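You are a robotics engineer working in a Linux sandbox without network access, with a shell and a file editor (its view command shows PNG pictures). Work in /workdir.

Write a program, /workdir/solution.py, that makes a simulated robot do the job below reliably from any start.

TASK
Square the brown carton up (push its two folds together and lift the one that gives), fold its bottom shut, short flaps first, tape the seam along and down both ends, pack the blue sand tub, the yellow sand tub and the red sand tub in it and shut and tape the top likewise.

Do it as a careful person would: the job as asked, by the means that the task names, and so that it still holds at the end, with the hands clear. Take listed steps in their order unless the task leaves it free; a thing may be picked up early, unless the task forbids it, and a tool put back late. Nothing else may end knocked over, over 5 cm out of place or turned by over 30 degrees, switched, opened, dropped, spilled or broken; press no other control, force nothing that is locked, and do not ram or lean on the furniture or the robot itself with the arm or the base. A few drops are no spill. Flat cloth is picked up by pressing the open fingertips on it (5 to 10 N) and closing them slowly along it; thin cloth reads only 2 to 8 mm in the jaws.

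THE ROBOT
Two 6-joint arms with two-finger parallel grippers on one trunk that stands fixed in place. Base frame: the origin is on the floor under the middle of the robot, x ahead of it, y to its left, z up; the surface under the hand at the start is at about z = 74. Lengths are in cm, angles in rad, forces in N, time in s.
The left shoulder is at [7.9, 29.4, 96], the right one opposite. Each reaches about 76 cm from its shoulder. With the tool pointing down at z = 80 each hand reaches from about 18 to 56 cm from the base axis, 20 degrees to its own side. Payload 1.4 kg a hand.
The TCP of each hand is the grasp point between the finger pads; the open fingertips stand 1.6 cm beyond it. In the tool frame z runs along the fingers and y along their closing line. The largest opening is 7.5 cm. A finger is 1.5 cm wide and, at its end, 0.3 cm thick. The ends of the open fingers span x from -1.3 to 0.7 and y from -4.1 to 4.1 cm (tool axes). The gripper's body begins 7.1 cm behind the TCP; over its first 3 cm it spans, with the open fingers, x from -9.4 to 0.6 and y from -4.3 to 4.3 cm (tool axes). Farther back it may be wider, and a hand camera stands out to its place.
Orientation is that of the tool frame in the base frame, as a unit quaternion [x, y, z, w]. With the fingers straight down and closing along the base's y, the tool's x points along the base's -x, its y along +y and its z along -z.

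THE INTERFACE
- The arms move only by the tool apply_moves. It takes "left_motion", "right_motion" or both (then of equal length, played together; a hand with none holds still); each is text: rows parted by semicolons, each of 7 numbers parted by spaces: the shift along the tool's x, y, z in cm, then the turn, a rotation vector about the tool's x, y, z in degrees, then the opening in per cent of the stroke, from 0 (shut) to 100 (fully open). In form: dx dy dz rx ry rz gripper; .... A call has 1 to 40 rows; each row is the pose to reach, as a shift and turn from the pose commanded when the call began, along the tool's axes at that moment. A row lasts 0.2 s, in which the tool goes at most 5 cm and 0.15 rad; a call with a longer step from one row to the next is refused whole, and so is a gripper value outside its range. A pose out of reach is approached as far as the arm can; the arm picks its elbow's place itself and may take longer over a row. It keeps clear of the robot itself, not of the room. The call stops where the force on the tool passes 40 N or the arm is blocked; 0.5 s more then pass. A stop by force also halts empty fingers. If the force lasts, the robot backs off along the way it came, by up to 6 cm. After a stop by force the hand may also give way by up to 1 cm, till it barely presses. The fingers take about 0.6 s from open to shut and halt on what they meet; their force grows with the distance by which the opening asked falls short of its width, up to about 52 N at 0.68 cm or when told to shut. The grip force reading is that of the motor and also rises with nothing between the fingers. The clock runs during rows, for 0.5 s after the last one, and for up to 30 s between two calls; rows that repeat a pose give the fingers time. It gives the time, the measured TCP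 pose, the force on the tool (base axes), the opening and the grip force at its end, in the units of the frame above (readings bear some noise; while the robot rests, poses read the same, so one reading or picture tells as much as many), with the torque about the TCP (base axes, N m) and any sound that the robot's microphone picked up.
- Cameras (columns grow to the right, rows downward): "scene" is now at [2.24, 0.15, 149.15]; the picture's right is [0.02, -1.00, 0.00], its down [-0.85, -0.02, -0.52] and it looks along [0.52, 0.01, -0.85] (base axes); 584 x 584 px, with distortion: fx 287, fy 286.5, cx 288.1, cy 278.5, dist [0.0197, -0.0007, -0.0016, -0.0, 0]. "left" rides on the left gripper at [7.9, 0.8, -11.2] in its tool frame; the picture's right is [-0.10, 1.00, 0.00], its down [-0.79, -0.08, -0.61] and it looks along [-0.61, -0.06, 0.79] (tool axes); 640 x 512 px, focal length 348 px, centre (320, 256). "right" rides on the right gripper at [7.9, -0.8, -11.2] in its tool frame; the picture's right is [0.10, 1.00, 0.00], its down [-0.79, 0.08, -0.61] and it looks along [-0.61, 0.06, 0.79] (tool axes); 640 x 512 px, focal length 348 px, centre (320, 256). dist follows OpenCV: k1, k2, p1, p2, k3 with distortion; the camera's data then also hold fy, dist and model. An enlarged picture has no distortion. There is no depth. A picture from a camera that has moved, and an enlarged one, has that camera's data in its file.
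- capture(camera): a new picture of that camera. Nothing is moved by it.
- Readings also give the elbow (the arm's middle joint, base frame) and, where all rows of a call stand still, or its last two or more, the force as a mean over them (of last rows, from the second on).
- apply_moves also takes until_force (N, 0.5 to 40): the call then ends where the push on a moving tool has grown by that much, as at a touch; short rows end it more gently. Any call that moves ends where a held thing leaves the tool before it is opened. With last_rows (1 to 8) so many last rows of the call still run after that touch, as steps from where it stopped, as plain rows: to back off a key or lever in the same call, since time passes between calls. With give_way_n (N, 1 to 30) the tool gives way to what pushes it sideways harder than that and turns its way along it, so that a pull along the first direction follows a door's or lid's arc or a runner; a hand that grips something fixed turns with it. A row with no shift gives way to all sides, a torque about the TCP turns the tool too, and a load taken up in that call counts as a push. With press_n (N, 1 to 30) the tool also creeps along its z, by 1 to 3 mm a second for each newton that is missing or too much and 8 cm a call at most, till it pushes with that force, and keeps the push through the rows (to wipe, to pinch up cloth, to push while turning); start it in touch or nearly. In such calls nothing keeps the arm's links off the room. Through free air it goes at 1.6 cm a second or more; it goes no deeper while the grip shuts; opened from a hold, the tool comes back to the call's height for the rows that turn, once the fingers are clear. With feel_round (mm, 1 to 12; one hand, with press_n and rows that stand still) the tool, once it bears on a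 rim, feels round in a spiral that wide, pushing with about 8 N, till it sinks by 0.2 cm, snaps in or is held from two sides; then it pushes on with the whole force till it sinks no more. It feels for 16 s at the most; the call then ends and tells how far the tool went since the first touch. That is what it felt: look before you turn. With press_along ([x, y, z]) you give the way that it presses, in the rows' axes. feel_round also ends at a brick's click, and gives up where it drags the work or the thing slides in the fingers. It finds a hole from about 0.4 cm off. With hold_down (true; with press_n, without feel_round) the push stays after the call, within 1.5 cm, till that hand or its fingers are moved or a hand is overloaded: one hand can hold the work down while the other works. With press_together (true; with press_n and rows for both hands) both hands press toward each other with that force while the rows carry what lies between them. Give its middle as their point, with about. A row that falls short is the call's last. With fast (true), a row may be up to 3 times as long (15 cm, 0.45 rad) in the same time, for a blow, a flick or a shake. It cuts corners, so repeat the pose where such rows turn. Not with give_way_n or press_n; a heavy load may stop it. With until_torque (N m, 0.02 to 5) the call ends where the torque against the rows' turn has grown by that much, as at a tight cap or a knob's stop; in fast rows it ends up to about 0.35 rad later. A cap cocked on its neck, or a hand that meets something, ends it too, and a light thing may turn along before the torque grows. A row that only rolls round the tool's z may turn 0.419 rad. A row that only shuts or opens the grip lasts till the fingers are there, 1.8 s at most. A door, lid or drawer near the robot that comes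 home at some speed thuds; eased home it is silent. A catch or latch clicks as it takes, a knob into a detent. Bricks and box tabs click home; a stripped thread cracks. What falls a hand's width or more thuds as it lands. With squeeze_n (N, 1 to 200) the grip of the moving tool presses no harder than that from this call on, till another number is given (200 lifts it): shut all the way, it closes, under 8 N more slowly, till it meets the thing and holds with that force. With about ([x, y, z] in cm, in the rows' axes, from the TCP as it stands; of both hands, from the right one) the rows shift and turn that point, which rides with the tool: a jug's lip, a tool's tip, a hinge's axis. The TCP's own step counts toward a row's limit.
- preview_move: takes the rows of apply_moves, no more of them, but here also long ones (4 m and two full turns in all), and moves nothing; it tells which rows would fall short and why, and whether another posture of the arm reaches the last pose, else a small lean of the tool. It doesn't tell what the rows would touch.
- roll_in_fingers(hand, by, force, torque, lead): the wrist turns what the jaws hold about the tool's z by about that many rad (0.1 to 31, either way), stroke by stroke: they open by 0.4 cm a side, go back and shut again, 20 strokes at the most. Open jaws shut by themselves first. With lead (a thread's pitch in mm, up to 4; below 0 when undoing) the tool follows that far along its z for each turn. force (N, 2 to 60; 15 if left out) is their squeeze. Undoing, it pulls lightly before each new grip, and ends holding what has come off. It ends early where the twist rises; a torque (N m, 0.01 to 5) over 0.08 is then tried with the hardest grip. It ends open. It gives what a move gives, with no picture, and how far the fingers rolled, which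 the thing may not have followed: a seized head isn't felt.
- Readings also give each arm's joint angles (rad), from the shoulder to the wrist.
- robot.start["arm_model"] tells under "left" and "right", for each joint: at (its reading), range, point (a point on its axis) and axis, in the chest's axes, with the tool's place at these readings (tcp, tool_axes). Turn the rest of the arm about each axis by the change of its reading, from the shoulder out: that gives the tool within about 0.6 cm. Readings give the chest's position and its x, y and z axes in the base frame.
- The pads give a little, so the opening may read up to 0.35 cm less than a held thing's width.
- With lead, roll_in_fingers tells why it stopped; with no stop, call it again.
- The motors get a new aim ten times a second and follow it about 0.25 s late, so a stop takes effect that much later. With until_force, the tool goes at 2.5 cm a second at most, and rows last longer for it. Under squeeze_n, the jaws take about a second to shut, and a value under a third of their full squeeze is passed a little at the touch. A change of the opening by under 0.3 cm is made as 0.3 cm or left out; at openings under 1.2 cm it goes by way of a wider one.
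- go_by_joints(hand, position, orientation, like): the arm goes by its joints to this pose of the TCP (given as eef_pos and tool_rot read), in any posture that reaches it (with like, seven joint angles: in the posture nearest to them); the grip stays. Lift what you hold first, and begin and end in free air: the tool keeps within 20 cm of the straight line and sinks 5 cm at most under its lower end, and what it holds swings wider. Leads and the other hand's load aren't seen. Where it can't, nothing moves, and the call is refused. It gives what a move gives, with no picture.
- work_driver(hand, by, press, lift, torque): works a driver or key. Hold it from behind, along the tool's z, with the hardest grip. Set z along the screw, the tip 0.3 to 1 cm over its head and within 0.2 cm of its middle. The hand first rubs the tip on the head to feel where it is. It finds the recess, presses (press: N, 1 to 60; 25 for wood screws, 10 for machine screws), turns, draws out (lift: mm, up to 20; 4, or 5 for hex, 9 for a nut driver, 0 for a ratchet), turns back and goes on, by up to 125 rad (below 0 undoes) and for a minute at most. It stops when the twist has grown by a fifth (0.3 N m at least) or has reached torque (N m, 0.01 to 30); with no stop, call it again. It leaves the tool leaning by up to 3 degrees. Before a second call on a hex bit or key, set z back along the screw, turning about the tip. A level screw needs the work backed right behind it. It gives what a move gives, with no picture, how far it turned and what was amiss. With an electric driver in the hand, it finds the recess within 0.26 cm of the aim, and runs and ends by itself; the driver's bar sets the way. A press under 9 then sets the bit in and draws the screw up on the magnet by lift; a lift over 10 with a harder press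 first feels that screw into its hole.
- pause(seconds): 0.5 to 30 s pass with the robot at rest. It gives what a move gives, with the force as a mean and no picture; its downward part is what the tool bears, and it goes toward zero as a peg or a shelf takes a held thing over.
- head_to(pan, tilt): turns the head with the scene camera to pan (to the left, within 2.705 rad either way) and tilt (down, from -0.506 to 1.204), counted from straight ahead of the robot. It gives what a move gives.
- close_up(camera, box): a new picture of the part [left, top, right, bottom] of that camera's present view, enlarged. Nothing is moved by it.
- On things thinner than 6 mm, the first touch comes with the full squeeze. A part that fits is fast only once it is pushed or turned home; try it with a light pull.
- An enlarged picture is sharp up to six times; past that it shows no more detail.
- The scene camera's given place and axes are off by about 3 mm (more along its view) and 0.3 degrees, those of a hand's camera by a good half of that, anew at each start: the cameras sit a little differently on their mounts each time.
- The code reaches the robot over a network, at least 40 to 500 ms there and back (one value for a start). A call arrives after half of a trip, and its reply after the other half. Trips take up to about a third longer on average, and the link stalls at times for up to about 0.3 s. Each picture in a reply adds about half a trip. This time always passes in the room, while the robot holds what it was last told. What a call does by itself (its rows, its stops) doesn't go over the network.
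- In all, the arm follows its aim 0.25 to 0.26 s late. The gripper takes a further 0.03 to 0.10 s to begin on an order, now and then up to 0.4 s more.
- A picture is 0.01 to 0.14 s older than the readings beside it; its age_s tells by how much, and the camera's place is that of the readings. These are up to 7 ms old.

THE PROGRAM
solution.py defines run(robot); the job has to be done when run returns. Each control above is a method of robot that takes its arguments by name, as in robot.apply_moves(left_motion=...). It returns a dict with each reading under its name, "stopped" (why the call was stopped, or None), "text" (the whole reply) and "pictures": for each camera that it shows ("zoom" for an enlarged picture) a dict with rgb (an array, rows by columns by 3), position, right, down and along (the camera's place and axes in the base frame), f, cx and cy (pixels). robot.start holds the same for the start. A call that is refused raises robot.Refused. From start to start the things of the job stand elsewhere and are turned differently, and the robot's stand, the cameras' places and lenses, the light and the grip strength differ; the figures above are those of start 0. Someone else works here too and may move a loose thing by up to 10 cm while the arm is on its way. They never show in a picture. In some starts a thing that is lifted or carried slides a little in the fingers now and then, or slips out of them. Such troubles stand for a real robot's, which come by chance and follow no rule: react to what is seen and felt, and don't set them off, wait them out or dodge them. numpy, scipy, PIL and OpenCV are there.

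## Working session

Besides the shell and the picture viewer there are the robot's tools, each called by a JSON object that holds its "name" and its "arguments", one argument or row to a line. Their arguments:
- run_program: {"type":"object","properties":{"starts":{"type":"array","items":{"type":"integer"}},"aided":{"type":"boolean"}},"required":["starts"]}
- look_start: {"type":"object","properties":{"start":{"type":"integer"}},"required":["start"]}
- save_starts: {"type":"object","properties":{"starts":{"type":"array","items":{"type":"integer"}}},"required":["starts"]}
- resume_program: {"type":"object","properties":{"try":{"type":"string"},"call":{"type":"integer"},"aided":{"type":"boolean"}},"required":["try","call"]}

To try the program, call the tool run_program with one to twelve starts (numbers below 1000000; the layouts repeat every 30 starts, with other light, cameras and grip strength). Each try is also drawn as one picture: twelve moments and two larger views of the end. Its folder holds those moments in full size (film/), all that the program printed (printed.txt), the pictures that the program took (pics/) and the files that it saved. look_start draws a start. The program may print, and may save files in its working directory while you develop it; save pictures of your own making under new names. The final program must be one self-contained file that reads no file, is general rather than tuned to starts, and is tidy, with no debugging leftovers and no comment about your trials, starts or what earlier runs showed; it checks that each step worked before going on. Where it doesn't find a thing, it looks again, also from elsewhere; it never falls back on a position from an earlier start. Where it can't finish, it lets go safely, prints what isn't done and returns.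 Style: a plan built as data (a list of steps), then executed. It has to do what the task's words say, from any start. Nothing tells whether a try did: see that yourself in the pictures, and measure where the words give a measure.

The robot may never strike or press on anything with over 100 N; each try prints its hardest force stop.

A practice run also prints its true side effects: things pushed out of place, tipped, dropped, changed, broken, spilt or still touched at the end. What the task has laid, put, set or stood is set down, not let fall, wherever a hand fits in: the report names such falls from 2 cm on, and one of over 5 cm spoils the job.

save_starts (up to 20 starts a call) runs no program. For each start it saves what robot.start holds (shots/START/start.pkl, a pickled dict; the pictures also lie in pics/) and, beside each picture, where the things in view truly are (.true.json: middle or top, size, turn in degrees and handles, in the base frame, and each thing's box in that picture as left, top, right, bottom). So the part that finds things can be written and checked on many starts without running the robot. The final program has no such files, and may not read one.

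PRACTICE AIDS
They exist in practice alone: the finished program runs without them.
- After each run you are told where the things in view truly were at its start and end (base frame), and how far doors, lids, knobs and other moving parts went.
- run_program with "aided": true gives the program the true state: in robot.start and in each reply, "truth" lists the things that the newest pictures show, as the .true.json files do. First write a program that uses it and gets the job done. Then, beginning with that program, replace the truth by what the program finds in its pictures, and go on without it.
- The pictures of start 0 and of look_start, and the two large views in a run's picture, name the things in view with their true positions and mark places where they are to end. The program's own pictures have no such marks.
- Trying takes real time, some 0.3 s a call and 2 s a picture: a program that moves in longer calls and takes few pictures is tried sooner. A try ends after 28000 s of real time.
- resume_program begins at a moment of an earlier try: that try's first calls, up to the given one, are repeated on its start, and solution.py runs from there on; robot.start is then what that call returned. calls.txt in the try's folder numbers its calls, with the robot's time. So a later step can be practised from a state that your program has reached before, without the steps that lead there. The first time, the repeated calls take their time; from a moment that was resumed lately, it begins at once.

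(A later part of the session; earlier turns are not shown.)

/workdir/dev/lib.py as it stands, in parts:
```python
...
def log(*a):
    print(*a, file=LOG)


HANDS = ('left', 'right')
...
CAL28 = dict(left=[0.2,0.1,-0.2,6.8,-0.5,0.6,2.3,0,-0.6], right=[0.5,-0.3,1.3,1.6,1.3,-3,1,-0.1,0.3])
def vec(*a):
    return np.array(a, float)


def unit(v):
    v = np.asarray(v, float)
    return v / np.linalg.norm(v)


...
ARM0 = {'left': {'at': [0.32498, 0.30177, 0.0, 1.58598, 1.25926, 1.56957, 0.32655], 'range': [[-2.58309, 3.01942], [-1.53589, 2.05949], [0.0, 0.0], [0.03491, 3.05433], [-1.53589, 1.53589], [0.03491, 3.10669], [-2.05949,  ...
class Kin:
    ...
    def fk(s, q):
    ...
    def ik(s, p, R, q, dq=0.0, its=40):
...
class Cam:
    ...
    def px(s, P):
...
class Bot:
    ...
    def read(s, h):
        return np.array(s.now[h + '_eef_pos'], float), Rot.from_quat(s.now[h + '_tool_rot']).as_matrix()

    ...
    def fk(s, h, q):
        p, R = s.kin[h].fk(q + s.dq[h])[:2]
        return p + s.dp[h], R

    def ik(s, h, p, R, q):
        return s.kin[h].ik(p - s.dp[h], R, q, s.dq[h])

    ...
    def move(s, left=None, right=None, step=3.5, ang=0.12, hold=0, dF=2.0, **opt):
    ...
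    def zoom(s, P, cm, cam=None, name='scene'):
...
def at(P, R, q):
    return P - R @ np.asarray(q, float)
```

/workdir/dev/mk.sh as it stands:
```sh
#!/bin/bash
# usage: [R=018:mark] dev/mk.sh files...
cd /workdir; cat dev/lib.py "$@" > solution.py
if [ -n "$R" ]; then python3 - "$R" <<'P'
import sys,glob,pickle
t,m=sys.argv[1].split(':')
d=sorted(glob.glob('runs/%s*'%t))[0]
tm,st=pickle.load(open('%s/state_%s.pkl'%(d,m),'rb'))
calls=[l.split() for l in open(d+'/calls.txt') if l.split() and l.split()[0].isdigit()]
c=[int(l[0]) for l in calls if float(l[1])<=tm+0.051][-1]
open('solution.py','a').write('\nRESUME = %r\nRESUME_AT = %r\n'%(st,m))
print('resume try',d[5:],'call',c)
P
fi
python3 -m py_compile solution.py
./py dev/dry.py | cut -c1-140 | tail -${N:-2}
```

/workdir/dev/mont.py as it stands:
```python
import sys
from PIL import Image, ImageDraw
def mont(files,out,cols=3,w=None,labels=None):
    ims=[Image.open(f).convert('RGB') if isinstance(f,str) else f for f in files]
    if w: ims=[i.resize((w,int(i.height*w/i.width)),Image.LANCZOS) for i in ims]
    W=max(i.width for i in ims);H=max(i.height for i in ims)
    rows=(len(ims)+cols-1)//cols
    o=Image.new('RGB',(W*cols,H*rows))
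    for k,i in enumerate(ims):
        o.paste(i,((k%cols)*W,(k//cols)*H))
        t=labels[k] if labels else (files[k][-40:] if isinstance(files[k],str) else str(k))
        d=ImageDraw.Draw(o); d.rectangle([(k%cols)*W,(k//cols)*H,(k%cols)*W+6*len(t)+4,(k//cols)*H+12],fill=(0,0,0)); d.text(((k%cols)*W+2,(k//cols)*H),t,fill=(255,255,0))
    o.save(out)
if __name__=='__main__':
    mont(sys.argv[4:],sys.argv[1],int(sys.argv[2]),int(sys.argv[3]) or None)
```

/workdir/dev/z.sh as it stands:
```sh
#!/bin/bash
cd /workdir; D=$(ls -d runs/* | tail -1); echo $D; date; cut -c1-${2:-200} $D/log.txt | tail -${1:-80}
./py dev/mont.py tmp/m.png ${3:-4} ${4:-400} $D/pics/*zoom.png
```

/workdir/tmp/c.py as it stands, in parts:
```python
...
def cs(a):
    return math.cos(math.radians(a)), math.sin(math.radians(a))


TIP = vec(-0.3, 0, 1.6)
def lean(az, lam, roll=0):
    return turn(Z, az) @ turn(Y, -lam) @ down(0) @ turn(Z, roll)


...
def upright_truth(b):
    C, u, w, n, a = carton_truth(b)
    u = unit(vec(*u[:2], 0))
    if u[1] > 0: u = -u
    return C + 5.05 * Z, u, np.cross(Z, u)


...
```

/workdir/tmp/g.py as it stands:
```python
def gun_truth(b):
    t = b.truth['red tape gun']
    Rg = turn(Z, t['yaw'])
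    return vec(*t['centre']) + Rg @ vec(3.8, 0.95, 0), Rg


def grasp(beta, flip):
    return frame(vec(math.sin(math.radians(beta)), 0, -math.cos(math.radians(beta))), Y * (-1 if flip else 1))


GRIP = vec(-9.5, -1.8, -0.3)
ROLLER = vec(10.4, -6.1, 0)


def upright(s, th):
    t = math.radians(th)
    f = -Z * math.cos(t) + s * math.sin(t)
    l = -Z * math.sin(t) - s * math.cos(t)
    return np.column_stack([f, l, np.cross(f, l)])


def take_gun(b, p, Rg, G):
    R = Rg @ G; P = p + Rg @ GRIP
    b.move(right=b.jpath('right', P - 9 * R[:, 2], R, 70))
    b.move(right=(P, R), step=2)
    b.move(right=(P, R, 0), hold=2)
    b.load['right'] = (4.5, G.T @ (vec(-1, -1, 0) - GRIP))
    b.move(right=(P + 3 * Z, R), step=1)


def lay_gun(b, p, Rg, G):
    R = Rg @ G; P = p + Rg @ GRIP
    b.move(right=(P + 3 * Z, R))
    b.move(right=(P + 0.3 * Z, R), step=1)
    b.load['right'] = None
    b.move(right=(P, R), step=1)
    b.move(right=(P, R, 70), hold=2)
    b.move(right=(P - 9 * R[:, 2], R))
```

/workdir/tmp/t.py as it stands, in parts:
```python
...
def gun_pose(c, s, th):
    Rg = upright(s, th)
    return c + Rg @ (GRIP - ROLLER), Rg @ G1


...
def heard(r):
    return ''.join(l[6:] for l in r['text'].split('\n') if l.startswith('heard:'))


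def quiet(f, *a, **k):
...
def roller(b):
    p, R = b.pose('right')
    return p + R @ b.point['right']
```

View /workdir/tmp/m.png

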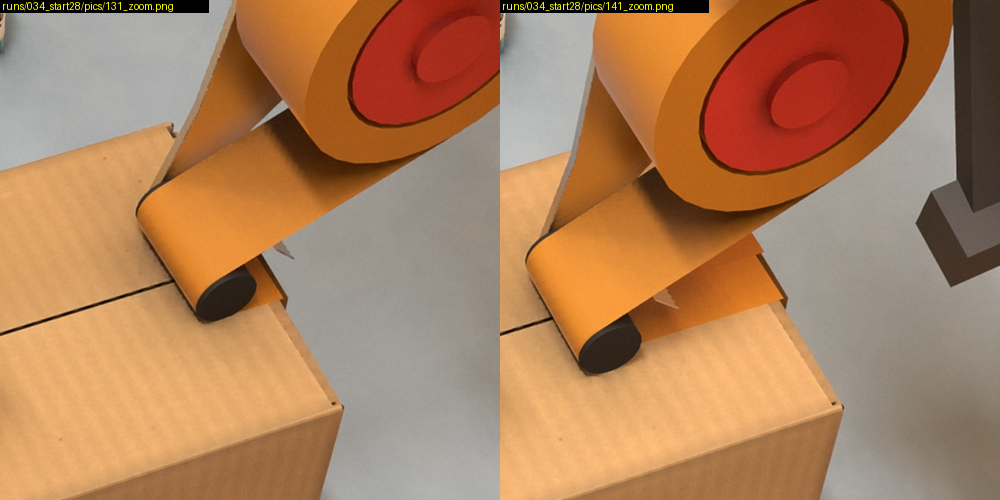

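```bash
cd /workdir
cat > dev/geo.py <<'E'
import sys
sys.path.insert(0,'/workdir/dev')
from lib import *
exec(open('/workdir/tmp/g.py').read()); exec(open('/workdir/tmp/c.py').read())
K={h:Kin(ARM0[h],vec(0,0,96)) for h in HANDS}
def solve(h,p,R,q=None):
    k=K[h]; side=1 if h=='right' else -1
    w=p-16*R[:,2]
    az=side*math.atan2(w[1]-k.pt[0][1],w[0]-k.pt[0][0])
    best=None
    for q0 in ([q] if q is not None else [])+[vec(az,0.5,1.6,0.5,1.57,0),vec(az,0.3,2.2,-0.8,1.57,0)]:
        r=k.ik(p,R,q0,its=25)
        if r[1]>0: return r
        if best is None or r[1]>best[1]: best=r
    return best
HAND=np.array([[-0.5,0,0,1.3],[-2,0,-3.5,2.6],[-4.4,0,-9.5,5.2],[-4.4,3,-10,3.8],[-4.4,-3,-10,3.8],[-4.4,0,-15,5],[3,0,-12.5,1.5],[8.5,0,-12.5,2.8]])
def spheres(h,q):
    p,R,P,A=K[h].fk(q)
    S=[np.c_[p+HAND[:,:3]@R.T,HAND[:,3]]]
    j5=p+R@vec(-4.4,0,-16.6)
    for a,b,r in ((P[1],P[2],4.5),(P[2],P[3],4.5),(P[3],j5,4.8)):
        n=max(2,int(np.linalg.norm(b-a)/4)+1)
        S.append(np.c_[np.linspace(a,b,n),np.full(n,r)])
    return np.vstack(S)
GUN=np.array([[3*math.cos(a),3*math.sin(a),z,2.4] for a in np.arange(0,6.28,0.785) for z in(-1,1)]+[[f,-1.8,0,1.8] for f in (-7,-10,-13,-16,-18.5)]+[[10.4,-6.1,z,1.3] for z in(-1.5,1.5)]+[[6.5,-4,z,2.2] for z in(-1,1)])
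def gunspheres(c,Rg): return np.c_[c+(GUN[:,:3]-ROLLER)@Rg.T,GUN[:,3]]
def clear(A,B): return (np.linalg.norm(A[:,None,:3]-B[None,:,:3],axis=2)-A[:,None,3]-B[None,:,3]).min()
E
cat > tmp/s.py <<'E'
from geo import *
import itertools
from multiprocessing import Pool
def job(a):
    top,cx,cy,hd,beta=a
    s=vec(*cs(hd),0); n=np.cross(s,Z); T=vec(cx,cy,top); G=grasp(beta,1)
    def gp(c,th):
        Rg=upright(s,th); return c+Rg@(GRIP-ROLLER),Rg@G,Rg
    m1=min(solve('right',*gp(T-12.5*s+z*Z,3)[:2])[1] for z in(-6,1.2))
    if m1<0.05: return a,None
    L=[]
    for du,dn in ((6,-5.5),(2,-5.5),(6,5.5),(8.5,-5.5),(4,0)):
        for az in (-100,-80,-60,-40,-20):
            for lam in (20,30,40,50):
                for roll in (-90,0,90):
                    R=lean(az,lam,roll); q,m=solve('left',at(T+du*s+dn*n,R,TIP),R)
                    if m>0.08: L.append(((du,dn,az,lam,roll),spheres('left',q)))
    best=None
    for th in (-50,-60,-70,-80,-90):
        S=[];m2=9
        for c in (T+10*s+1.2*Z,T+12.5*s,T+12.5*s-6*Z):
            p,R,Rg=gp(c,th); q,m=solve('right',p,R); m2=min(m2,m)
            S+=[spheres('right',q),gunspheres(c,Rg)]
        if m2<0.05: continue
        S=np.vstack(S)
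        for k,A in L:
            c=clear(A,S)
            if best is None or c>best[0]: best=(round(c,1),th,k,round(m1,2),round(m2,2))
    return a,best
if __name__=='__main__':
    A=list(itertools.product((91.9,84.3),(46,52),(-24,),(90,105,120,135),(0,15,30)))
    with Pool() as p:
        for a,b in p.imap(job,A):
            if b: print(a,b)
E
nproc; time OMP_NUM_THREADS=1 ./py tmp/s.py | sed 's/np.float64//g'
```

```text
2
(91.9, 46, -24, 90, 0) ((1.3), -90, (6, -5.5, -40, 40, 0), (0.56), (0.45))
(91.9, 46, -24, 90, 15) ((1.5), -90, (8.5, -5.5, -40, 40, 0), (0.81), (0.2))
(91.9, 46, -24, 90, 30) ((-2.1), -50, (4, 0, -20, 50, 90), (0.95), (0.34))
(91.9, 46, -24, 105, 0) ((2.5), -90, (2, -5.5, -80, 40, 90), (0.78), (0.16))
(91.9, 46, -24, 105, 15) ((3.1), -90, (2, -5.5, -60, 50, 0), (0.82), (0.3))
(91.9, 46, -24, 105, 30) ((2.0), -90, (6, -5.5, -80, 30, 90), (0.83), (0.06))
(91.9, 46, -24, 120, 0) ((-1.6), -70, (6, 5.5, -40, 30, -90), (0.54), (0.17))
(91.9, 46, -24, 120, 15) ((0.2), -80, (8.5, -5.5, -20, 50, 0), (0.61), (0.27))
(91.9, 46, -24, 120, 30) ((2.9), -90, (2, -5.5, -40, 50, 0), (0.57), (0.13))
(91.9, 46, -24, 135, 0) ((1.8), -60, (6, 5.5, -100, 50, 0), (0.33), (0.07))
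(91.9, 46, -24, 135, 15) ((2.3), -70, (6, 5.5, -100, 50, 0), (0.43), (0.22))
(91.9, 52, -24, 90, 0) ((1.1), -90, (8.5, -5.5, -40, 50, 0), (0.75), (0.49))
(91.9, 52, -24, 90, 15) ((1.6), -90, (8.5, -5.5, -40, 40, 0), (1.0), (0.29))
(91.9, 52, -24, 105, 0) ((2.5), -90, (2, -5.5, -80, 40, 90), (0.82), (0.24))
(91.9, 52, -24, 105, 15) ((1.4), -90, (2, -5.5, -60, 50, 0), (0.89), (0.38))
(91.9, 52, -24, 105, 30) ((0.8), -90, (2, -5.5, -80, 50, 90), (0.78), (0.17))
(91.9, 52, -24, 120, 0) ((-1.1), -80, (8.5, -5.5, -20, 50, 90), (0.6), (0.06))
(91.9, 52, -24, 120, 15) ((0.2), -80, (8.5, -5.5, -20, 50, 0), (0.66), (0.28))
(91.9, 52, -24, 135, 0) ((-0.1), -70, (6, 5.5, -80, 50, 0), (0.38), (0.05))
(84.3, 46, -24, 90, 0) ((1.5), -90, (2, -5.5, -60, 30, -90), (0.38), (0.32))
(84.3, 46, -24, 90, 15) ((1.6), -90, (8.5, -5.5, -40, 30, 0), (0.59), (0.2))
(84.3, 46, -24, 90, 30) ((-0.1), -50, (2, -5.5, -20, 40, 90), (0.86), (0.34))
(84.3, 46, -24, 105, 0) ((0.6), -70, (2, -5.5, -80, 30, 90), (0.44), (0.1))
(84.3, 46, -24, 105, 15) ((2.3), -90, (2, -5.5, -80, 40, 90), (0.82), (0.15))
(84.3, 46, -24, 105, 30) ((2.0), -90, (6, -5.5, -80, 30, 90), (0.93), (0.06))
(84.3, 46, -24, 120, 15) ((0.3), -70, (6, 5.5, -100, 50, 0), (0.61), (0.21))
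(84.3, 46, -24, 120, 30) ((2.3), -80, (2, -5.5, -40, 50, 0), (0.76), (0.2))
(84.3, 46, -24, 135, 15) ((3.2), -60, (6, 5.5, -100, 50, -90), (0.43), (0.13))
(84.3, 46, -24, 135, 30) ((3.2), -60, (6, 5.5, -100, 50, -90), (0.55), (0.36))
(84.3, 52, -24, 90, 0) ((0.6), -90, (8.5, -5.5, -40, 30, 0), (0.43), (0.46))
(84.3, 52, -24, 90, 15) ((1.6), -90, (8.5, -5.5, -40, 40, 0), (0.8), (0.29))
(84.3, 52, -24, 90, 30) ((0.0), -50, (4, 0, -20, 50, 90), (1.07), (0.4))
(84.3, 52, -24, 105, 0) ((2.5), -90, (2, -5.5, -80, 40, 90), (0.52), (0.09))
(84.3, 52, -24, 105, 15) ((2.1), -90, (2, -5.5, -80, 40, 90), (0.89), (0.24))
(84.3, 52, -24, 105, 30) ((1.9), -90, (6, -5.5, -60, 40, 0), (0.98), (0.17))
(84.3, 52, -24, 120, 0) ((-2.5), -50, (6, 5.5, -80, 50, 0), (0.6), (0.11))
(84.3, 52, -24, 120, 15) ((-1.1), -70, (8.5, -5.5, -20, 50, 0), (0.66), (0.22))
(84.3, 52, -24, 120, 30) ((0.9), -80, (2, -5.5, -60, 40, 90), (0.79), (0.34))
(84.3, 52, -24, 135, 15) ((-0.5), -50, (6, 5.5, -80, 50, 0), (0.46), (0.22))
real	0m37.591s
user	1m11.887s
sys	0m0.158s
```

```bash
cd /workdir && cat > tmp/o2.py <<'E'
from geo import *
import json
def load(f):
    d=json.load(open(f+'.json')); d['rgb']=np.array(Image.open(f+'.png').convert('RGB')); return d
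st=pickle.load(open('runs/034_start28/state_top.pkl','rb')); S=pickle.loads(st[1])
d=json.load(open('runs/032_start28/pics/112_scene.json')); print(d)
d['rgb']=np.array(Image.open('runs/034_start28/film/11_320s.png').convert('RGB')) if 0 else None
import glob
f=sorted(glob.glob('runs/034_start28/film/*'))[-1]; im=np.array(Image.open(f).convert('RGB')); print(f,im.shape)
c=Cam(d); k=2.4
im=cv2.resize(im,None,fx=k*584/im.shape[0],fy=k*584/im.shape[0],interpolation=cv2.INTER_CUBIC)
for h in HANDS:
    q,m=solve(h,*S['aim'][h])
    for x in spheres(h,q):
        u=c.px(x[:3])*k; r=x[3]*c.K[0,0]/((x[:3]-c.p)@c.R[2])*k
        cv2.circle(im,(int(u[0]),int(u[1])),int(r),(0,255,0) if h=='left' else (255,0,255),1)
Image.fromarray(im[100:1100]).save('tmp/m.png')
E
./py tmp/o2.py
```

```text
{'position': [1.79, -2.71, 149.27], 'right': [-0.3895, -0.921, 0.0], 'down': [-0.7754, 0.3279, -0.5397], 'along': [0.4971, -0.2102, -0.8419], 'f': 308.1, 'cx': 288.1, 'cy': 278.5, 'fy': 307.5, 'dist': [0.0197, -0.0007, -0.0016, -0.0, 0], 'model': 'radial', 'age_s': 0.038}
runs/034_start28/film/11_320s.png (400, 640, 3)
```

View /workdir/tmp/m.png

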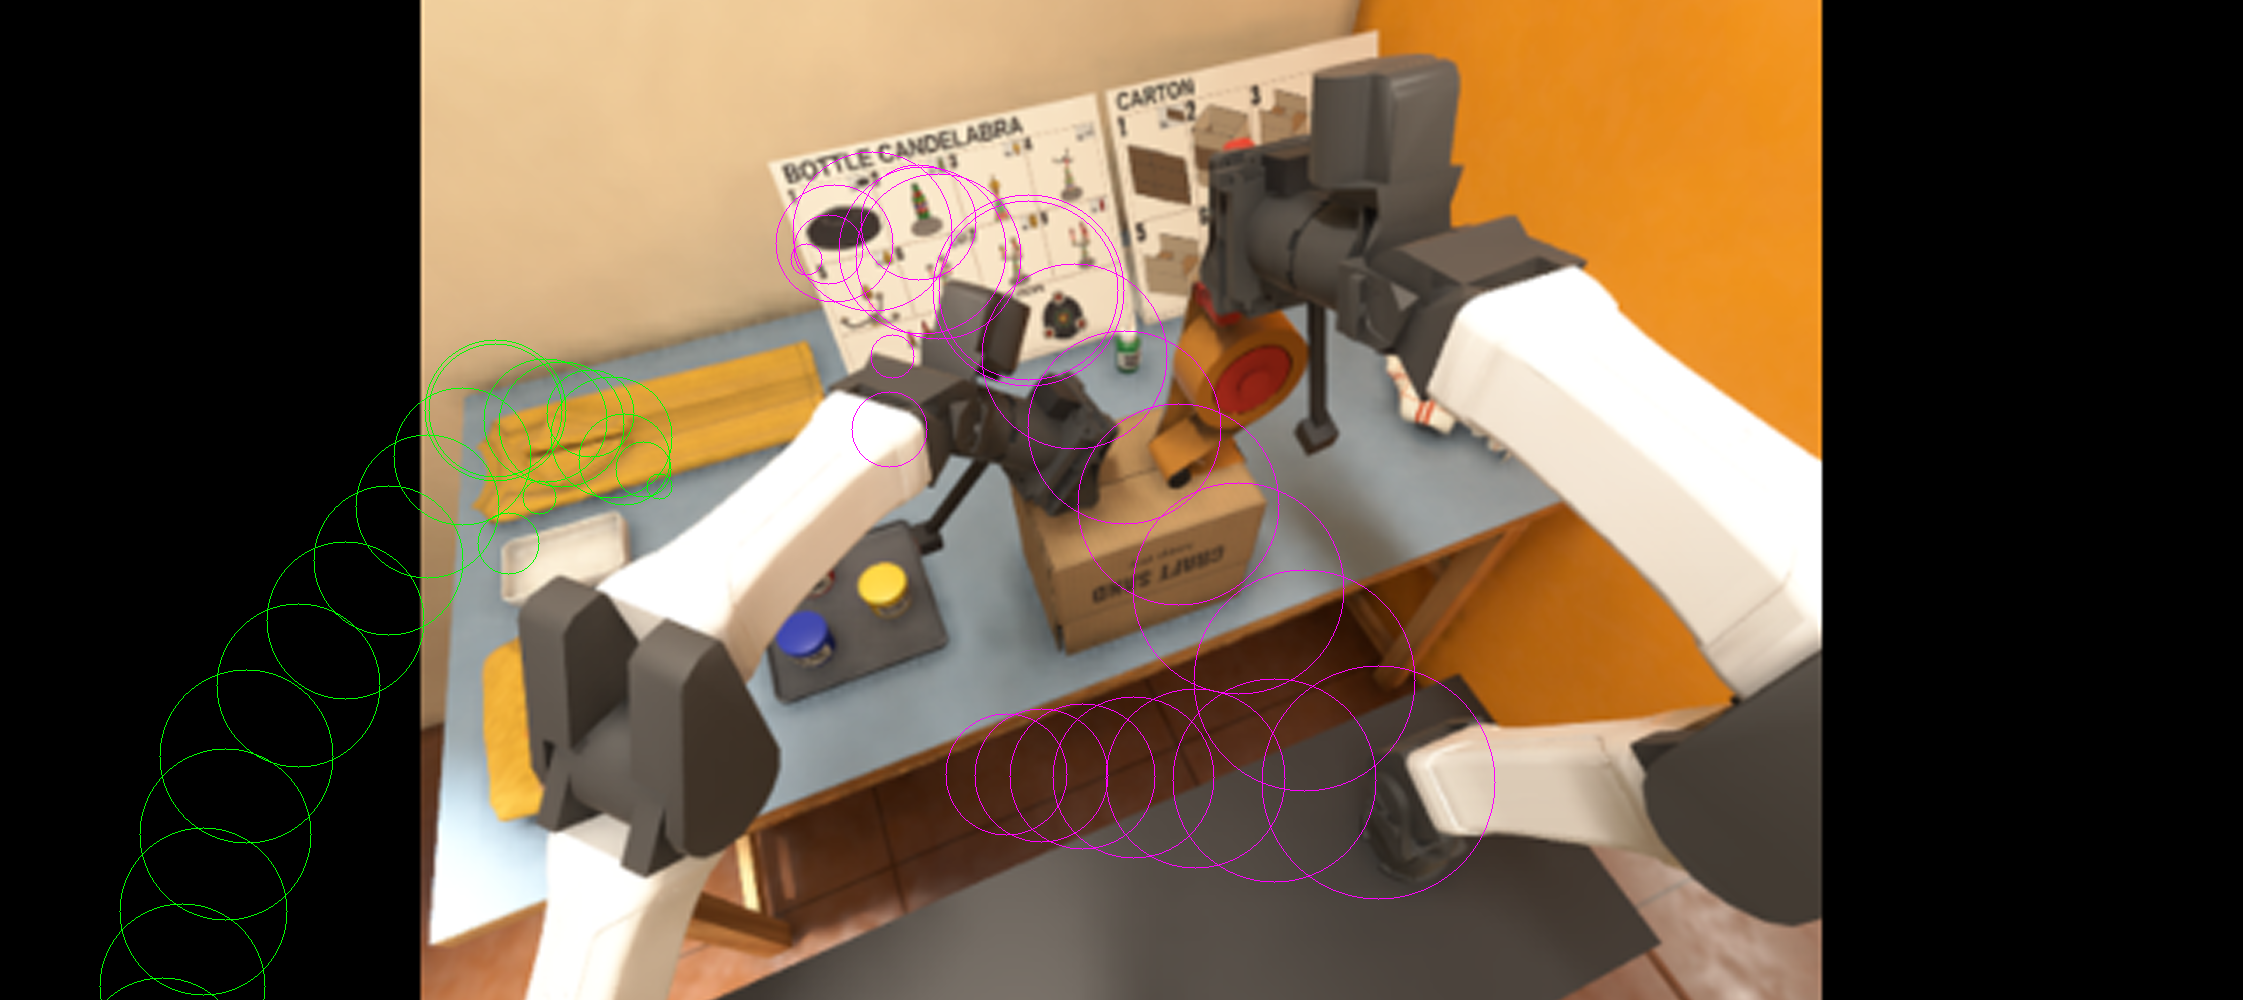

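```bash
cd /workdir && cat > tmp/e.py <<'E'
def run(robot):
    global ROLLER
    b = Bot(robot, CAL28)
    ROLLER = ROLLER + vec(-0.3, 1.4, 0)
    T, u, n = upright_truth(b)
    s = -u
    E = T + 11.35 * u + 0.25 * Z
    def go(ds, dz, fs, fz, th=0, **k):
        r = quiet(b.move, right=gun_pose(E + ds * s + dz * Z, s, th) + (0, fs * s - fz * Z), step=0.7, ang=0.06, **k)
        c = roller(b) - E
        log('t%.0f aim %.1f %.1f F %.1f %.1f th %d -> s %.2f z %.2f n %.1f' % (r['time'], ds, dz, fs, fz, th, c @ s, c[2], c @ n), heard(r), r['stopped'] or '')
        return c @ s, c[2]
    b.move(left=[(None, None, None, 0 * Z), (b.aim['left'][0] + vec(-3, 10, 7),), (vec(35, 22, 100),)])
    go(7, 1.3, 0, 1)
    for z in (2.5, 3.5):
        go(7, z, 0, 0)
    go(10, 3.5, 0, 0)
    b.zoom(E + 7 * s, 10)
    go(7, 3, 0, 0); go(7, 1.3, 0, 0); go(7, 1.3, 0, 3); go(7, 1.3, 0, 6)
    go(10, 1.3, 1, 6)
    go(10, 1.3, 0, 0); go(10, 1.3, 0, 2); go(13, 1.3, 1, 2)
    b.zoom(E + 9 * s, 10)
    go(13, 1.3, 0, 6)
    for th in (10, 20, 30, 36):
        go(13, 1.3, 0, 5, th)
    b.zoom(E + 9 * s, 10)
    for z in (2.5, 3.5, 4.5, 5.5, 6.5, 8, 10):
        go(13, z, 0, 0, 30)
        if z == 4.5: b.zoom(E + 9 * s, 10)
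    go(3, 10, 0, 0, 20)
    b.zoom(E + 9 * s, 10)
E
R=034:top dev/mk.sh tmp/g.py tmp/c.py tmp/t.py tmp/e.py
```

```text
resume try 034_start28 call 104
t36 aim 3.0 10.0 F 0.0 0.0 th 20 -> s 2.63 z 12.83 n 2.0  
DRY OK margin 0.43 time 36
```

{"name": "resume_program", "arguments": {
  "try": "034_start28",
  "call": 104,
  "aided": true
}}

```text
start 28: the program ran to its end; ended at 365 s after 32 calls; force stops 0; side effects: tape gun is still touched; picture: runs/035_start28/film.png
truly, at the start (base frame, cm): brown carton middle [51.5, -16.0, 74.2], turned -90.0 degrees; blue sand tub middle [49.5, 13.7, 76.5], turned -109.0 degrees; brown carton inside top [47.0, -16.0, 81.8], turned -90.0 degrees; yellow sand tub middle [52.3, 4.3, 76.5], turned -71.0 degrees; red sand tub middle [58.5, 12.0, 76.5], turned -102.0 degrees; brown carton left bottom flap middle [43.0, -12.5, 74.8], turned to 0.0 degrees (shut 90.0, open 0.0); brown carton front bottom flap middle [42.6, -16.0, 74.2], turned to 0.0 degrees (shut 90.0, open 0.0); brown carton back bottom flap middle [42.6, -31.0, 75.1], turned to 0.0 degrees (shut 90.0, open 0.0); brown carton left wall middle [51.5, -12.5, 74.8], turned to 2.0 degrees (shut 90.0, open 0.0); brown carton back wall middle [51.5, -31.0, 75.1], turned to 178.0 degrees (shut 90.0, open 0.0); brown carton left top flap middle [60.0, -12.5, 74.8], turned to 0.0 degrees (shut 90.0, open 0.0); brown carton front top flap middle [60.4, -16.0, 74.2], turned to 0.0 degrees (shut 90.0, open 0.0); folded yellow t-shirt middle [51.8, 35.8, 77.1], turned -89.0 degrees; folded yellow t-shirt middle [52.9, 35.1, 75.0], turned -91.0 degrees; brown carton back top flap middle [60.4, -31.0, 75.1], turned to 0.0 degrees (shut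 90.0, open 0.0); order tray middle [53.5, 9.0, 74.6], turned -90.0 degrees
truly, at the end (base frame, cm): brown carton middle [37.6, -22.7, 86.6], turned -92.0 degrees; blue sand tub middle [49.5, 13.7, 76.5], turned -109.0 degrees; brown carton inside top [45.3, -22.9, 91.1], turned -92.0 degrees; yellow sand tub middle [52.3, 4.3, 76.5], turned -71.0 degrees; red sand tub middle [58.5, 12.0, 76.5], turned -102.0 degrees; red tape gun middle [44.6, -40.1, 113.5], turned 86.0 degrees; brown carton right bottom flap middle [45.2, -30.4, 91.3], turned to 90.0 degrees (shut 90.0, open 0.0); folded yellow t-shirt middle [51.8, 35.8, 77.1], turned -89.0 degrees; brown carton back bottom flap middle [49.1, -23.4, 91.7], turned to 90.2 degrees (shut 90.0, open 0.0); folded yellow t-shirt middle [52.9, 35.1, 75.0], turned -91.0 degrees; brown carton front bottom flap middle [41.4, -22.8, 91.7], turned to 90.3 degrees (shut 90.0, open 0.0); brown carton right wall middle [45.0, -34.3, 86.6], turned to 88.4 degrees (shut 90.0, open 0.0); order tray middle [53.5, 9.0, 74.6], turned -90.0 degrees; brown carton left bottom flap middle [45.4, -15.7, 91.3], turned to 90.0 degrees (shut 90.0, open 0.0); brown carton back wall middle [52.9, -23.5, 86.6], turned to 91.6 degrees (shut 90.0, open 0.0); brown carton left wall middle [45.6, -11.9, 86.6], turned to 88.4 degrees (shut 90.0, open 0.0)
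truly, parts that move: brown carton left bottom flap turns from 90 (shut) to 0 (open) degrees: 0 at the start, 0 to 90 on the way, 90 at the end; brown carton front bottom flap turns from 90 (shut) to 0 (open) degrees: 0 at the start, 0 to 90.3 on the way, 90.3 at the end; brown carton back bottom flap turns from 90 (shut) to 0 (open) degrees: 0 at the start, 0 to 90.3 on the way, 90.2 at the end; brown carton left wall turns from 90 (shut) to 0 (open) degrees: 2 at the start, 2 to 88.4 on the way, 88.4 at the end; brown carton back wall turns from 90 (shut) to 0 (open) degrees: 178 at the start, 91.6 to 178 on the way, 91.6 at the end; brown carton left top flap turns from 90 (shut) to 0 (open) degrees: 0 at the start, 0 to 0 on the way, -0 at the end; brown carton front top flap turns from 90 (shut) to 0 (open) degrees: 0 at the start, 0 to 0.2 on the way, 0.2 at the end; brown carton back top flap turns from 90 (shut) to 0 (open) degrees: 0 at the start, 0 to 0 on the way, 0 at the end
```

```bash
cd /workdir && dev/z.sh 80 200 3 500
```

```text
runs/035_start28
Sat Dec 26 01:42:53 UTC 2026
CARTON [ 45.3 -23.1  86.6] [-0.03 -1.   -0.  ] [-0. -0. -1.] 88.4
   ANG Kbf=90.3 Kw=91.6 fbf=90.3 ftf=0.1 lbf=90.0 ltf=-0.0 lw=88.4 rbf=90.0 {'centre': [37.6, -22.7, 86.6], 'yaw': -92.0, 'tilt': 90}
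t325 l goal [ 35.  22. 100.] err [-0.  -0.2 -0.3] [0. 0. 0.] F [0. 0. 3.] w 2.97
t326 aim 7.0 1.3 F 0.0 1.0 th 0 -> s 7.12 z 1.51 n 0.0  
t328 aim 7.0 2.5 F 0.0 0.0 th 0 -> s 7.27 z 2.96 n 0.4  
t329 aim 7.0 3.5 F 0.0 0.0 th 0 -> s 7.14 z 3.85 n 0.4  
t331 aim 10.0 3.5 F 0.0 0.0 th 0 -> s 10.18 z 3.78 n 0.3  
t333 aim 7.0 3.0 F 0.0 0.0 th 0 -> s 7.28 z 3.29 n 0.4  
t334 aim 7.0 1.3 F 0.0 0.0 th 0 -> s 7.27 z 1.55 n 0.3  
t336 aim 7.0 1.3 F 0.0 3.0 th 0 -> s 7.24 z 1.42 n -0.0  
t337 aim 7.0 1.3 F 0.0 6.0 th 0 -> s 7.18 z 1.30 n -0.1  rip 
t338 aim 10.0 1.3 F 1.0 6.0 th 0 -> s 10.92 z 1.31 n -0.3  rip 
t340 aim 10.0 1.3 F 0.0 0.0 th 0 -> s 10.40 z 1.63 n 0.1  
t341 aim 10.0 1.3 F 0.0 2.0 th 0 -> s 10.38 z 1.47 n 0.1  
t343 aim 13.0 1.3 F 1.0 2.0 th 0 -> s 14.02 z 1.50 n 0.1  
t345 aim 13.0 1.3 F 0.0 6.0 th 0 -> s 13.96 z 1.32 n -0.1  rip 
t347 aim 13.0 1.3 F 0.0 5.0 th 10 -> s 13.25 z 1.27 n -0.2  
t348 aim 13.0 1.3 F 0.0 5.0 th 20 -> s 12.95 z 1.16 n -0.3  
t350 aim 13.0 1.3 F 0.0 5.0 th 30 -> s 12.85 z 0.98 n -0.3  
t352 aim 13.0 1.3 F 0.0 5.0 th 36 -> s 12.79 z 0.87 n -0.2  
t354 aim 13.0 2.5 F 0.0 0.0 th 30 -> s 13.26 z 2.58 n 0.1  
t355 aim 13.0 3.5 F 0.0 0.0 th 30 -> s 13.29 z 3.49 n 0.0  
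t357 aim 13.0 4.5 F 0.0 0.0 th 30 -> s 13.27 z 4.66 n 0.1  
t358 aim 13.0 5.5 F 0.0 0.0 th 30 -> s 13.16 z 5.70 n 0.2  
t359 aim 13.0 6.5 F 0.0 0.0 th 30 -> s 13.30 z 6.75 n 0.0  
t361 aim 13.0 8.0 F 0.0 0.0 th 30 -> s 13.34 z 8.29 n 0.0  
t362 aim 13.0 10.0 F 0.0 0.0 th 30 -> s 13.22 z 10.39 n 0.1  snap 
t365 aim 3.0 10.0 F 0.0 0.0 th 20 -> s 3.26 z 10.15 n 0.1  
```

View /workdir/tmp/m.png

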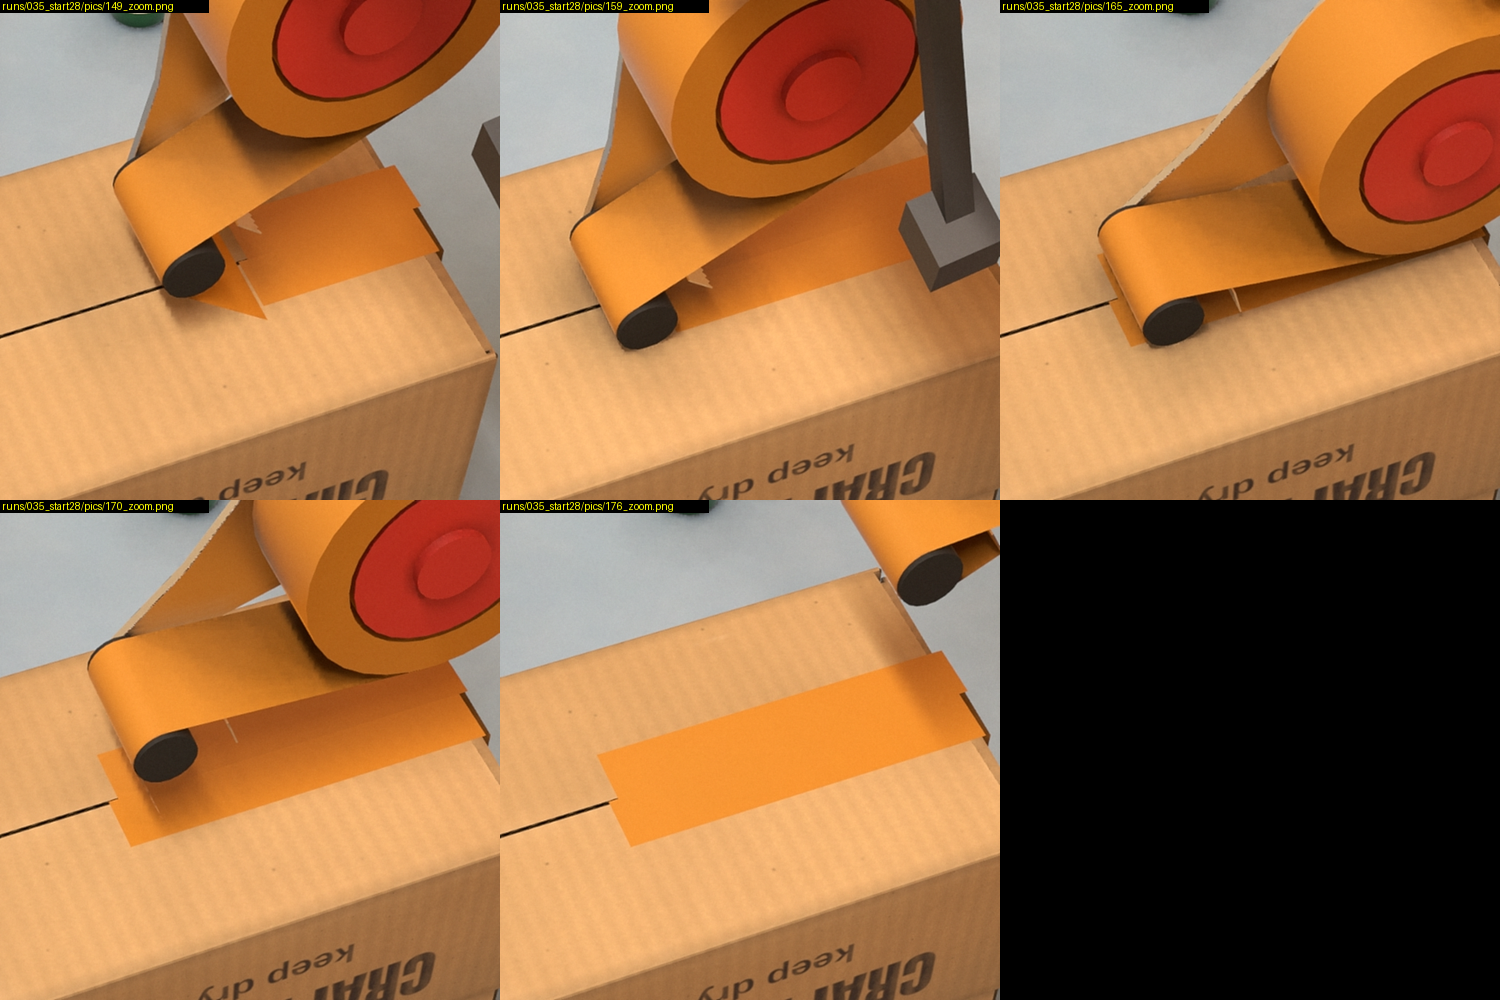

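```bash
cd /workdir
python3 - <<'E'
s=open('/workdir/dev/geo.py').read()
a=s.index('HAND=np'); b=s.index('GUN=np')
s=s[:a]+'''HAND=np.array([[-0.3,0,0.5,1.1],[-1.2,0,-2,1.7],[-2.8,0,-5,2.8]]+[[x,y,-8.8,2.6] for x in(-7.2,-4.4,-1.6) for y in(-2.6,2.6)]+[[-4.4,0,-12.5,3.4],[-4.4,0,-16.6,3.4],[1,0,-12.5,1],[3,0,-12.5,1],[5,0,-12.5,1],[8.2,0,-12,1.9]])
def spheres(h,q):
    p,R,P,A=K[h].fk(q)
    S=[np.c_[p+HAND[:,:3]@R.T,HAND[:,3]]]
    j5=p+R@vec(-4.4,0,-16.6)
    up=unit(P[4]-j5)
    S.append([[*(j5+6.3*up),3.7],[*P[2],5.5],[*P[3],4]])
    d=unit(P[3]-P[2]); o=np.cross(A[2],d); o*=np.sign(o[2]) if abs(o[2])>1e-3 else 1
    kn=P[2]+6*d+5.5*o
    for a,b,r in ((P[1],P[2],3.8),(kn,P[3],3.5),(P[3],j5,3.8)):
        n=max(2,int(np.linalg.norm(b-a)/3)+1)
        S.append(np.c_[np.linspace(a,b,n),np.full(n,r)])
    return np.vstack(S)
'''+s[b:]
open('/workdir/dev/geo.py','w').write(s)
s=open('/workdir/tmp/o2.py').read()
s=s.replace("print(d)","").replace("c=Cam(d); k=2.4","im=im[:,120:520]; c=Cam(d); k=2.0").replace('im[100:1100]','im[100:1000]')
open('/workdir/tmp/o2.py','w').write(s)
E
./py tmp/o2.py
```

```text
runs/034_start28/film/11_320s.png (400, 640, 3)
```

View /workdir/tmp/m.png

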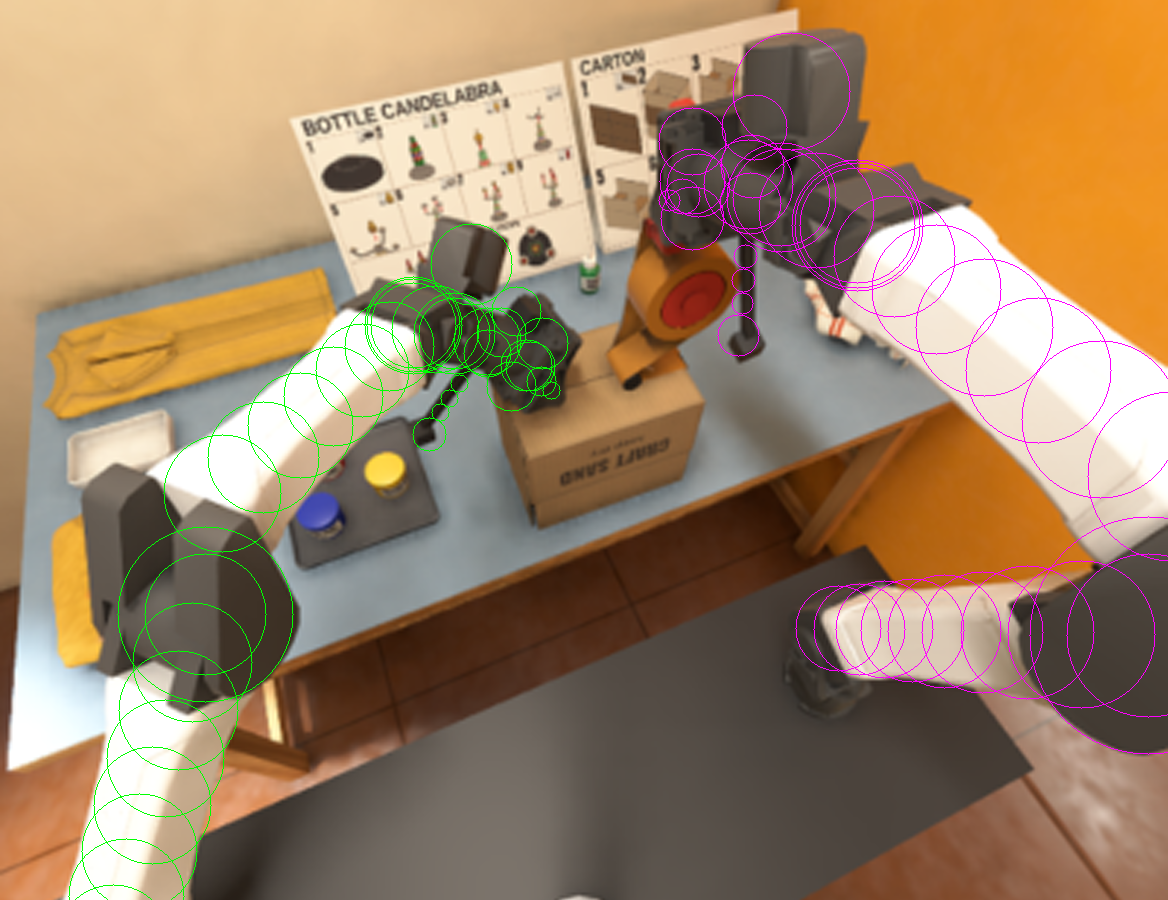

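```bash
cd /workdir && cat > tmp/s.py <<'E'
from geo import *
from scipy.optimize import minimize
from multiprocessing import Pool
def ev(x,top,cx,cy,beta,gf,full=False):
    hd,th,du,dn,az,lam,roll=x*SC
    s=vec(*cs(hd),0); n=np.cross(s,Z); T=vec(cx,cy,top); G=grasp(beta,1); grip=vec(gf,-1.8,-0.3)
    def gp(c,th):
        Rg=upright(s,th); return c+Rg@(grip-ROLLER),Rg@G,Rg
    m1=min(solve('right',*gp(T-12.5*s+z*Z,3)[:2])[1] for z in(-6,1.2))
    R=lean(az,lam,roll); q,mL=solve('left',at(T+du*s+dn*n,R,TIP),R); A=spheres('left',q)
    S=[];m2=9;q=None
    for c in (T+11*s+1.2*Z,T+12.5*s-5.5*Z):
        p,R,Rg=gp(c,th); q,m=solve('right',p,R,q); m2=min(m2,m)
        S+=[spheres('right',q),gunspheres(c,Rg)]
    S=np.vstack(S); c=clear(A,S); low=(S[:,2]-S[:,3]).min()
    pen=max(0,abs(dn)-6)+max(0,du-9)+max(0,th+48)+max(0,lam-55)
    sc=min(c,40*m1,40*m2,40*mL,low-72)-pen
    return (round(c,1),round(m1,2),round(m2,2),round(mL,2),round(low,1)) if full else -sc
SC=vec(10,10,3,3,15,8,30)
def job(a):
    out=[]
    for x0 in ((105,-90,3,-5.5,-70,42,45),(130,-62,6,5.5,-100,48,0)):
        x0=vec(*x0)/SC
        r=minimize(ev,x0,args=a,method='Nelder-Mead',options=dict(maxfev=350,initial_simplex=np.vstack([x0,x0+np.eye(7)*0.8])))
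        out.append((round(-r.fun,1),np.round(r.x*SC).astype(int).tolist(),ev(r.x,*a,True)))
    return a,out
if __name__=='__main__':
    A=[(top,cx,-24,beta,gf) for top in(91.9,84.3) for cx in (47,52) for beta in (10,25) for gf in(-9.5,-15)]
    with Pool() as p:
        for a,b in p.imap(job,A): print(a,*b)
E
time OMP_NUM_THREADS=1 ./py tmp/s.py | sed 's/np.float64//g; s/[()]//g'
```

```text
91.9, 47, -24, 10, -9.5 3.4, [109, -96, 3, -5, -67, 39, 85], 3.4, 0.74, 0.09, 0.47, 82.7 5.5, [137, -63, 4, 7, -91, 55, -31], 6.3, 0.37, 0.16, 0.21, 85.1
91.9, 47, -24, 10, -15 4.0, [109, -103, 2, -6, -67, 44, 89], 4.0, 0.74, 0.1, 0.4, 78.0 5.9, [139, -69, 4, 6, -94, 55, -12], 5.9, 0.25, 0.21, 0.42, 85.1
91.9, 47, -24, 25, -9.5 3.1, [110, -95, 2, -5, -72, 42, 79], 3.1, 0.83, 0.08, 0.5, 82.9 4.6, [132, -59, 5, 6, -95, 55, -23], 5.1, 0.17, 0.5, 0.21, 85.1
91.9, 47, -24, 25, -15 3.6, [106, -96, 4, -6, -66, 40, 99], 3.6, 0.73, 0.09, 0.25, 80.6 -0.1, [121, -61, 8, 6, -95, 54, -7], -0.1, 0.08, 0.39, 0.57, 85.1
91.9, 52, -24, 10, -9.5 3.3, [111, -99, 2, -6, -71, 45, 84], 3.3, 0.78, 0.08, 0.38, 81.2 4.3, [139, -74, 6, 7, -87, 55, -9], 4.8, 0.17, 0.12, 0.26, 85.1
91.9, 52, -24, 10, -15 4.1, [105, -106, 3, -6, -66, 44, 95], 4.1, 0.86, 0.13, 0.26, 76.1 3.1, [130, -72, 8, 6, -89, 55, -17], 3.1, 0.29, 0.4, 0.22, 85.1
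91.9, 52, -24, 25, -9.5 3.0, [109, -99, 3, -6, -75, 42, 79], 3.0, 0.88, 0.08, 0.39, 80.2 1.7, [123, -91, 7, 7, -83, 55, 6], 2.4, 0.18, 0.06, 0.5, 85.1
91.9, 52, -24, 25, -15 3.5, [99, -97, 1, -6, -73, 51, 99], 3.5, 0.79, 0.1, 0.09, 80.2 -1.9, [116, -48, 9, 3, -84, 50, -55], -1.9, -0.05, 0.64, -0.05, 85.1
84.3, 47, -24, 10, -9.5 2.9, [104, -96, 5, -4, -69, 31, 84], 2.9, 0.78, 0.07, 0.4, 74.9 5.5, [132, -57, 3, 6, -90, 55, -40], 5.5, 0.42, 0.14, 0.29, 77.5
84.3, 47, -24, 10, -15 3.0, [114, -90, 3, -6, -70, 38, 81], 3.0, 0.67, 0.08, 0.49, 77.5 5.5, [138, -51, 4, 6, -93, 54, -43], 5.5, 0.35, 0.15, 0.51, 77.5
84.3, 47, -24, 25, -9.5 2.6, [107, -94, 2, -5, -75, 44, 78], 2.6, 0.87, 0.07, 0.46, 75.9 5.5, [140, -62, 4, 6, -92, 53, -29], 5.7, 0.52, 0.16, 0.72, 77.5
84.3, 47, -24, 25, -15 3.0, [105, -94, 1, -6, -71, 50, 96], 3.0, 0.9, 0.1, 0.24, 75.0 5.5, [135, -59, 4, 6, -97, 54, -28], 5.5, 0.35, 0.46, 0.43, 77.5
84.3, 52, -24, 10, -9.5 2.5, [107, -97, 2, -4, -73, 44, 76], 2.5, 0.83, 0.06, 0.46, 74.5 4.5, [137, -57, 6, 6, -87, 54, -39], 4.5, 0.39, 0.11, 0.21, 77.5
84.3, 52, -24, 10, -15 2.8, [99, -95, 3, -5, -75, 42, 95], 2.8, 0.96, 0.37, 0.07, 74.8 4.7, [140, -61, 5, 6, -89, 55, -23], 4.7, 0.36, 0.12, 0.21, 77.5
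84.3, 52, -24, 25, -9.5 2.5, [106, -96, 2, -5, -72, 44, 82], 2.5, 0.93, 0.16, 0.38, 74.5 4.4, [134, -71, 6, 6, -91, 55, -14], 4.4, 0.17, 0.16, 0.21, 77.5
84.3, 52, -24, 25, -15 3.4, [99, -94, 3, -6, -79, 38, 89], 3.6, 1.03, 0.14, 0.11, 75.6 2.8, [125, -85, 9, 8, -92, 55, -11], 4.5, 0.32, 0.13, 0.53, 77.5
real	0m43.373s
user	1m23.418s
sys	0m0.099s
```

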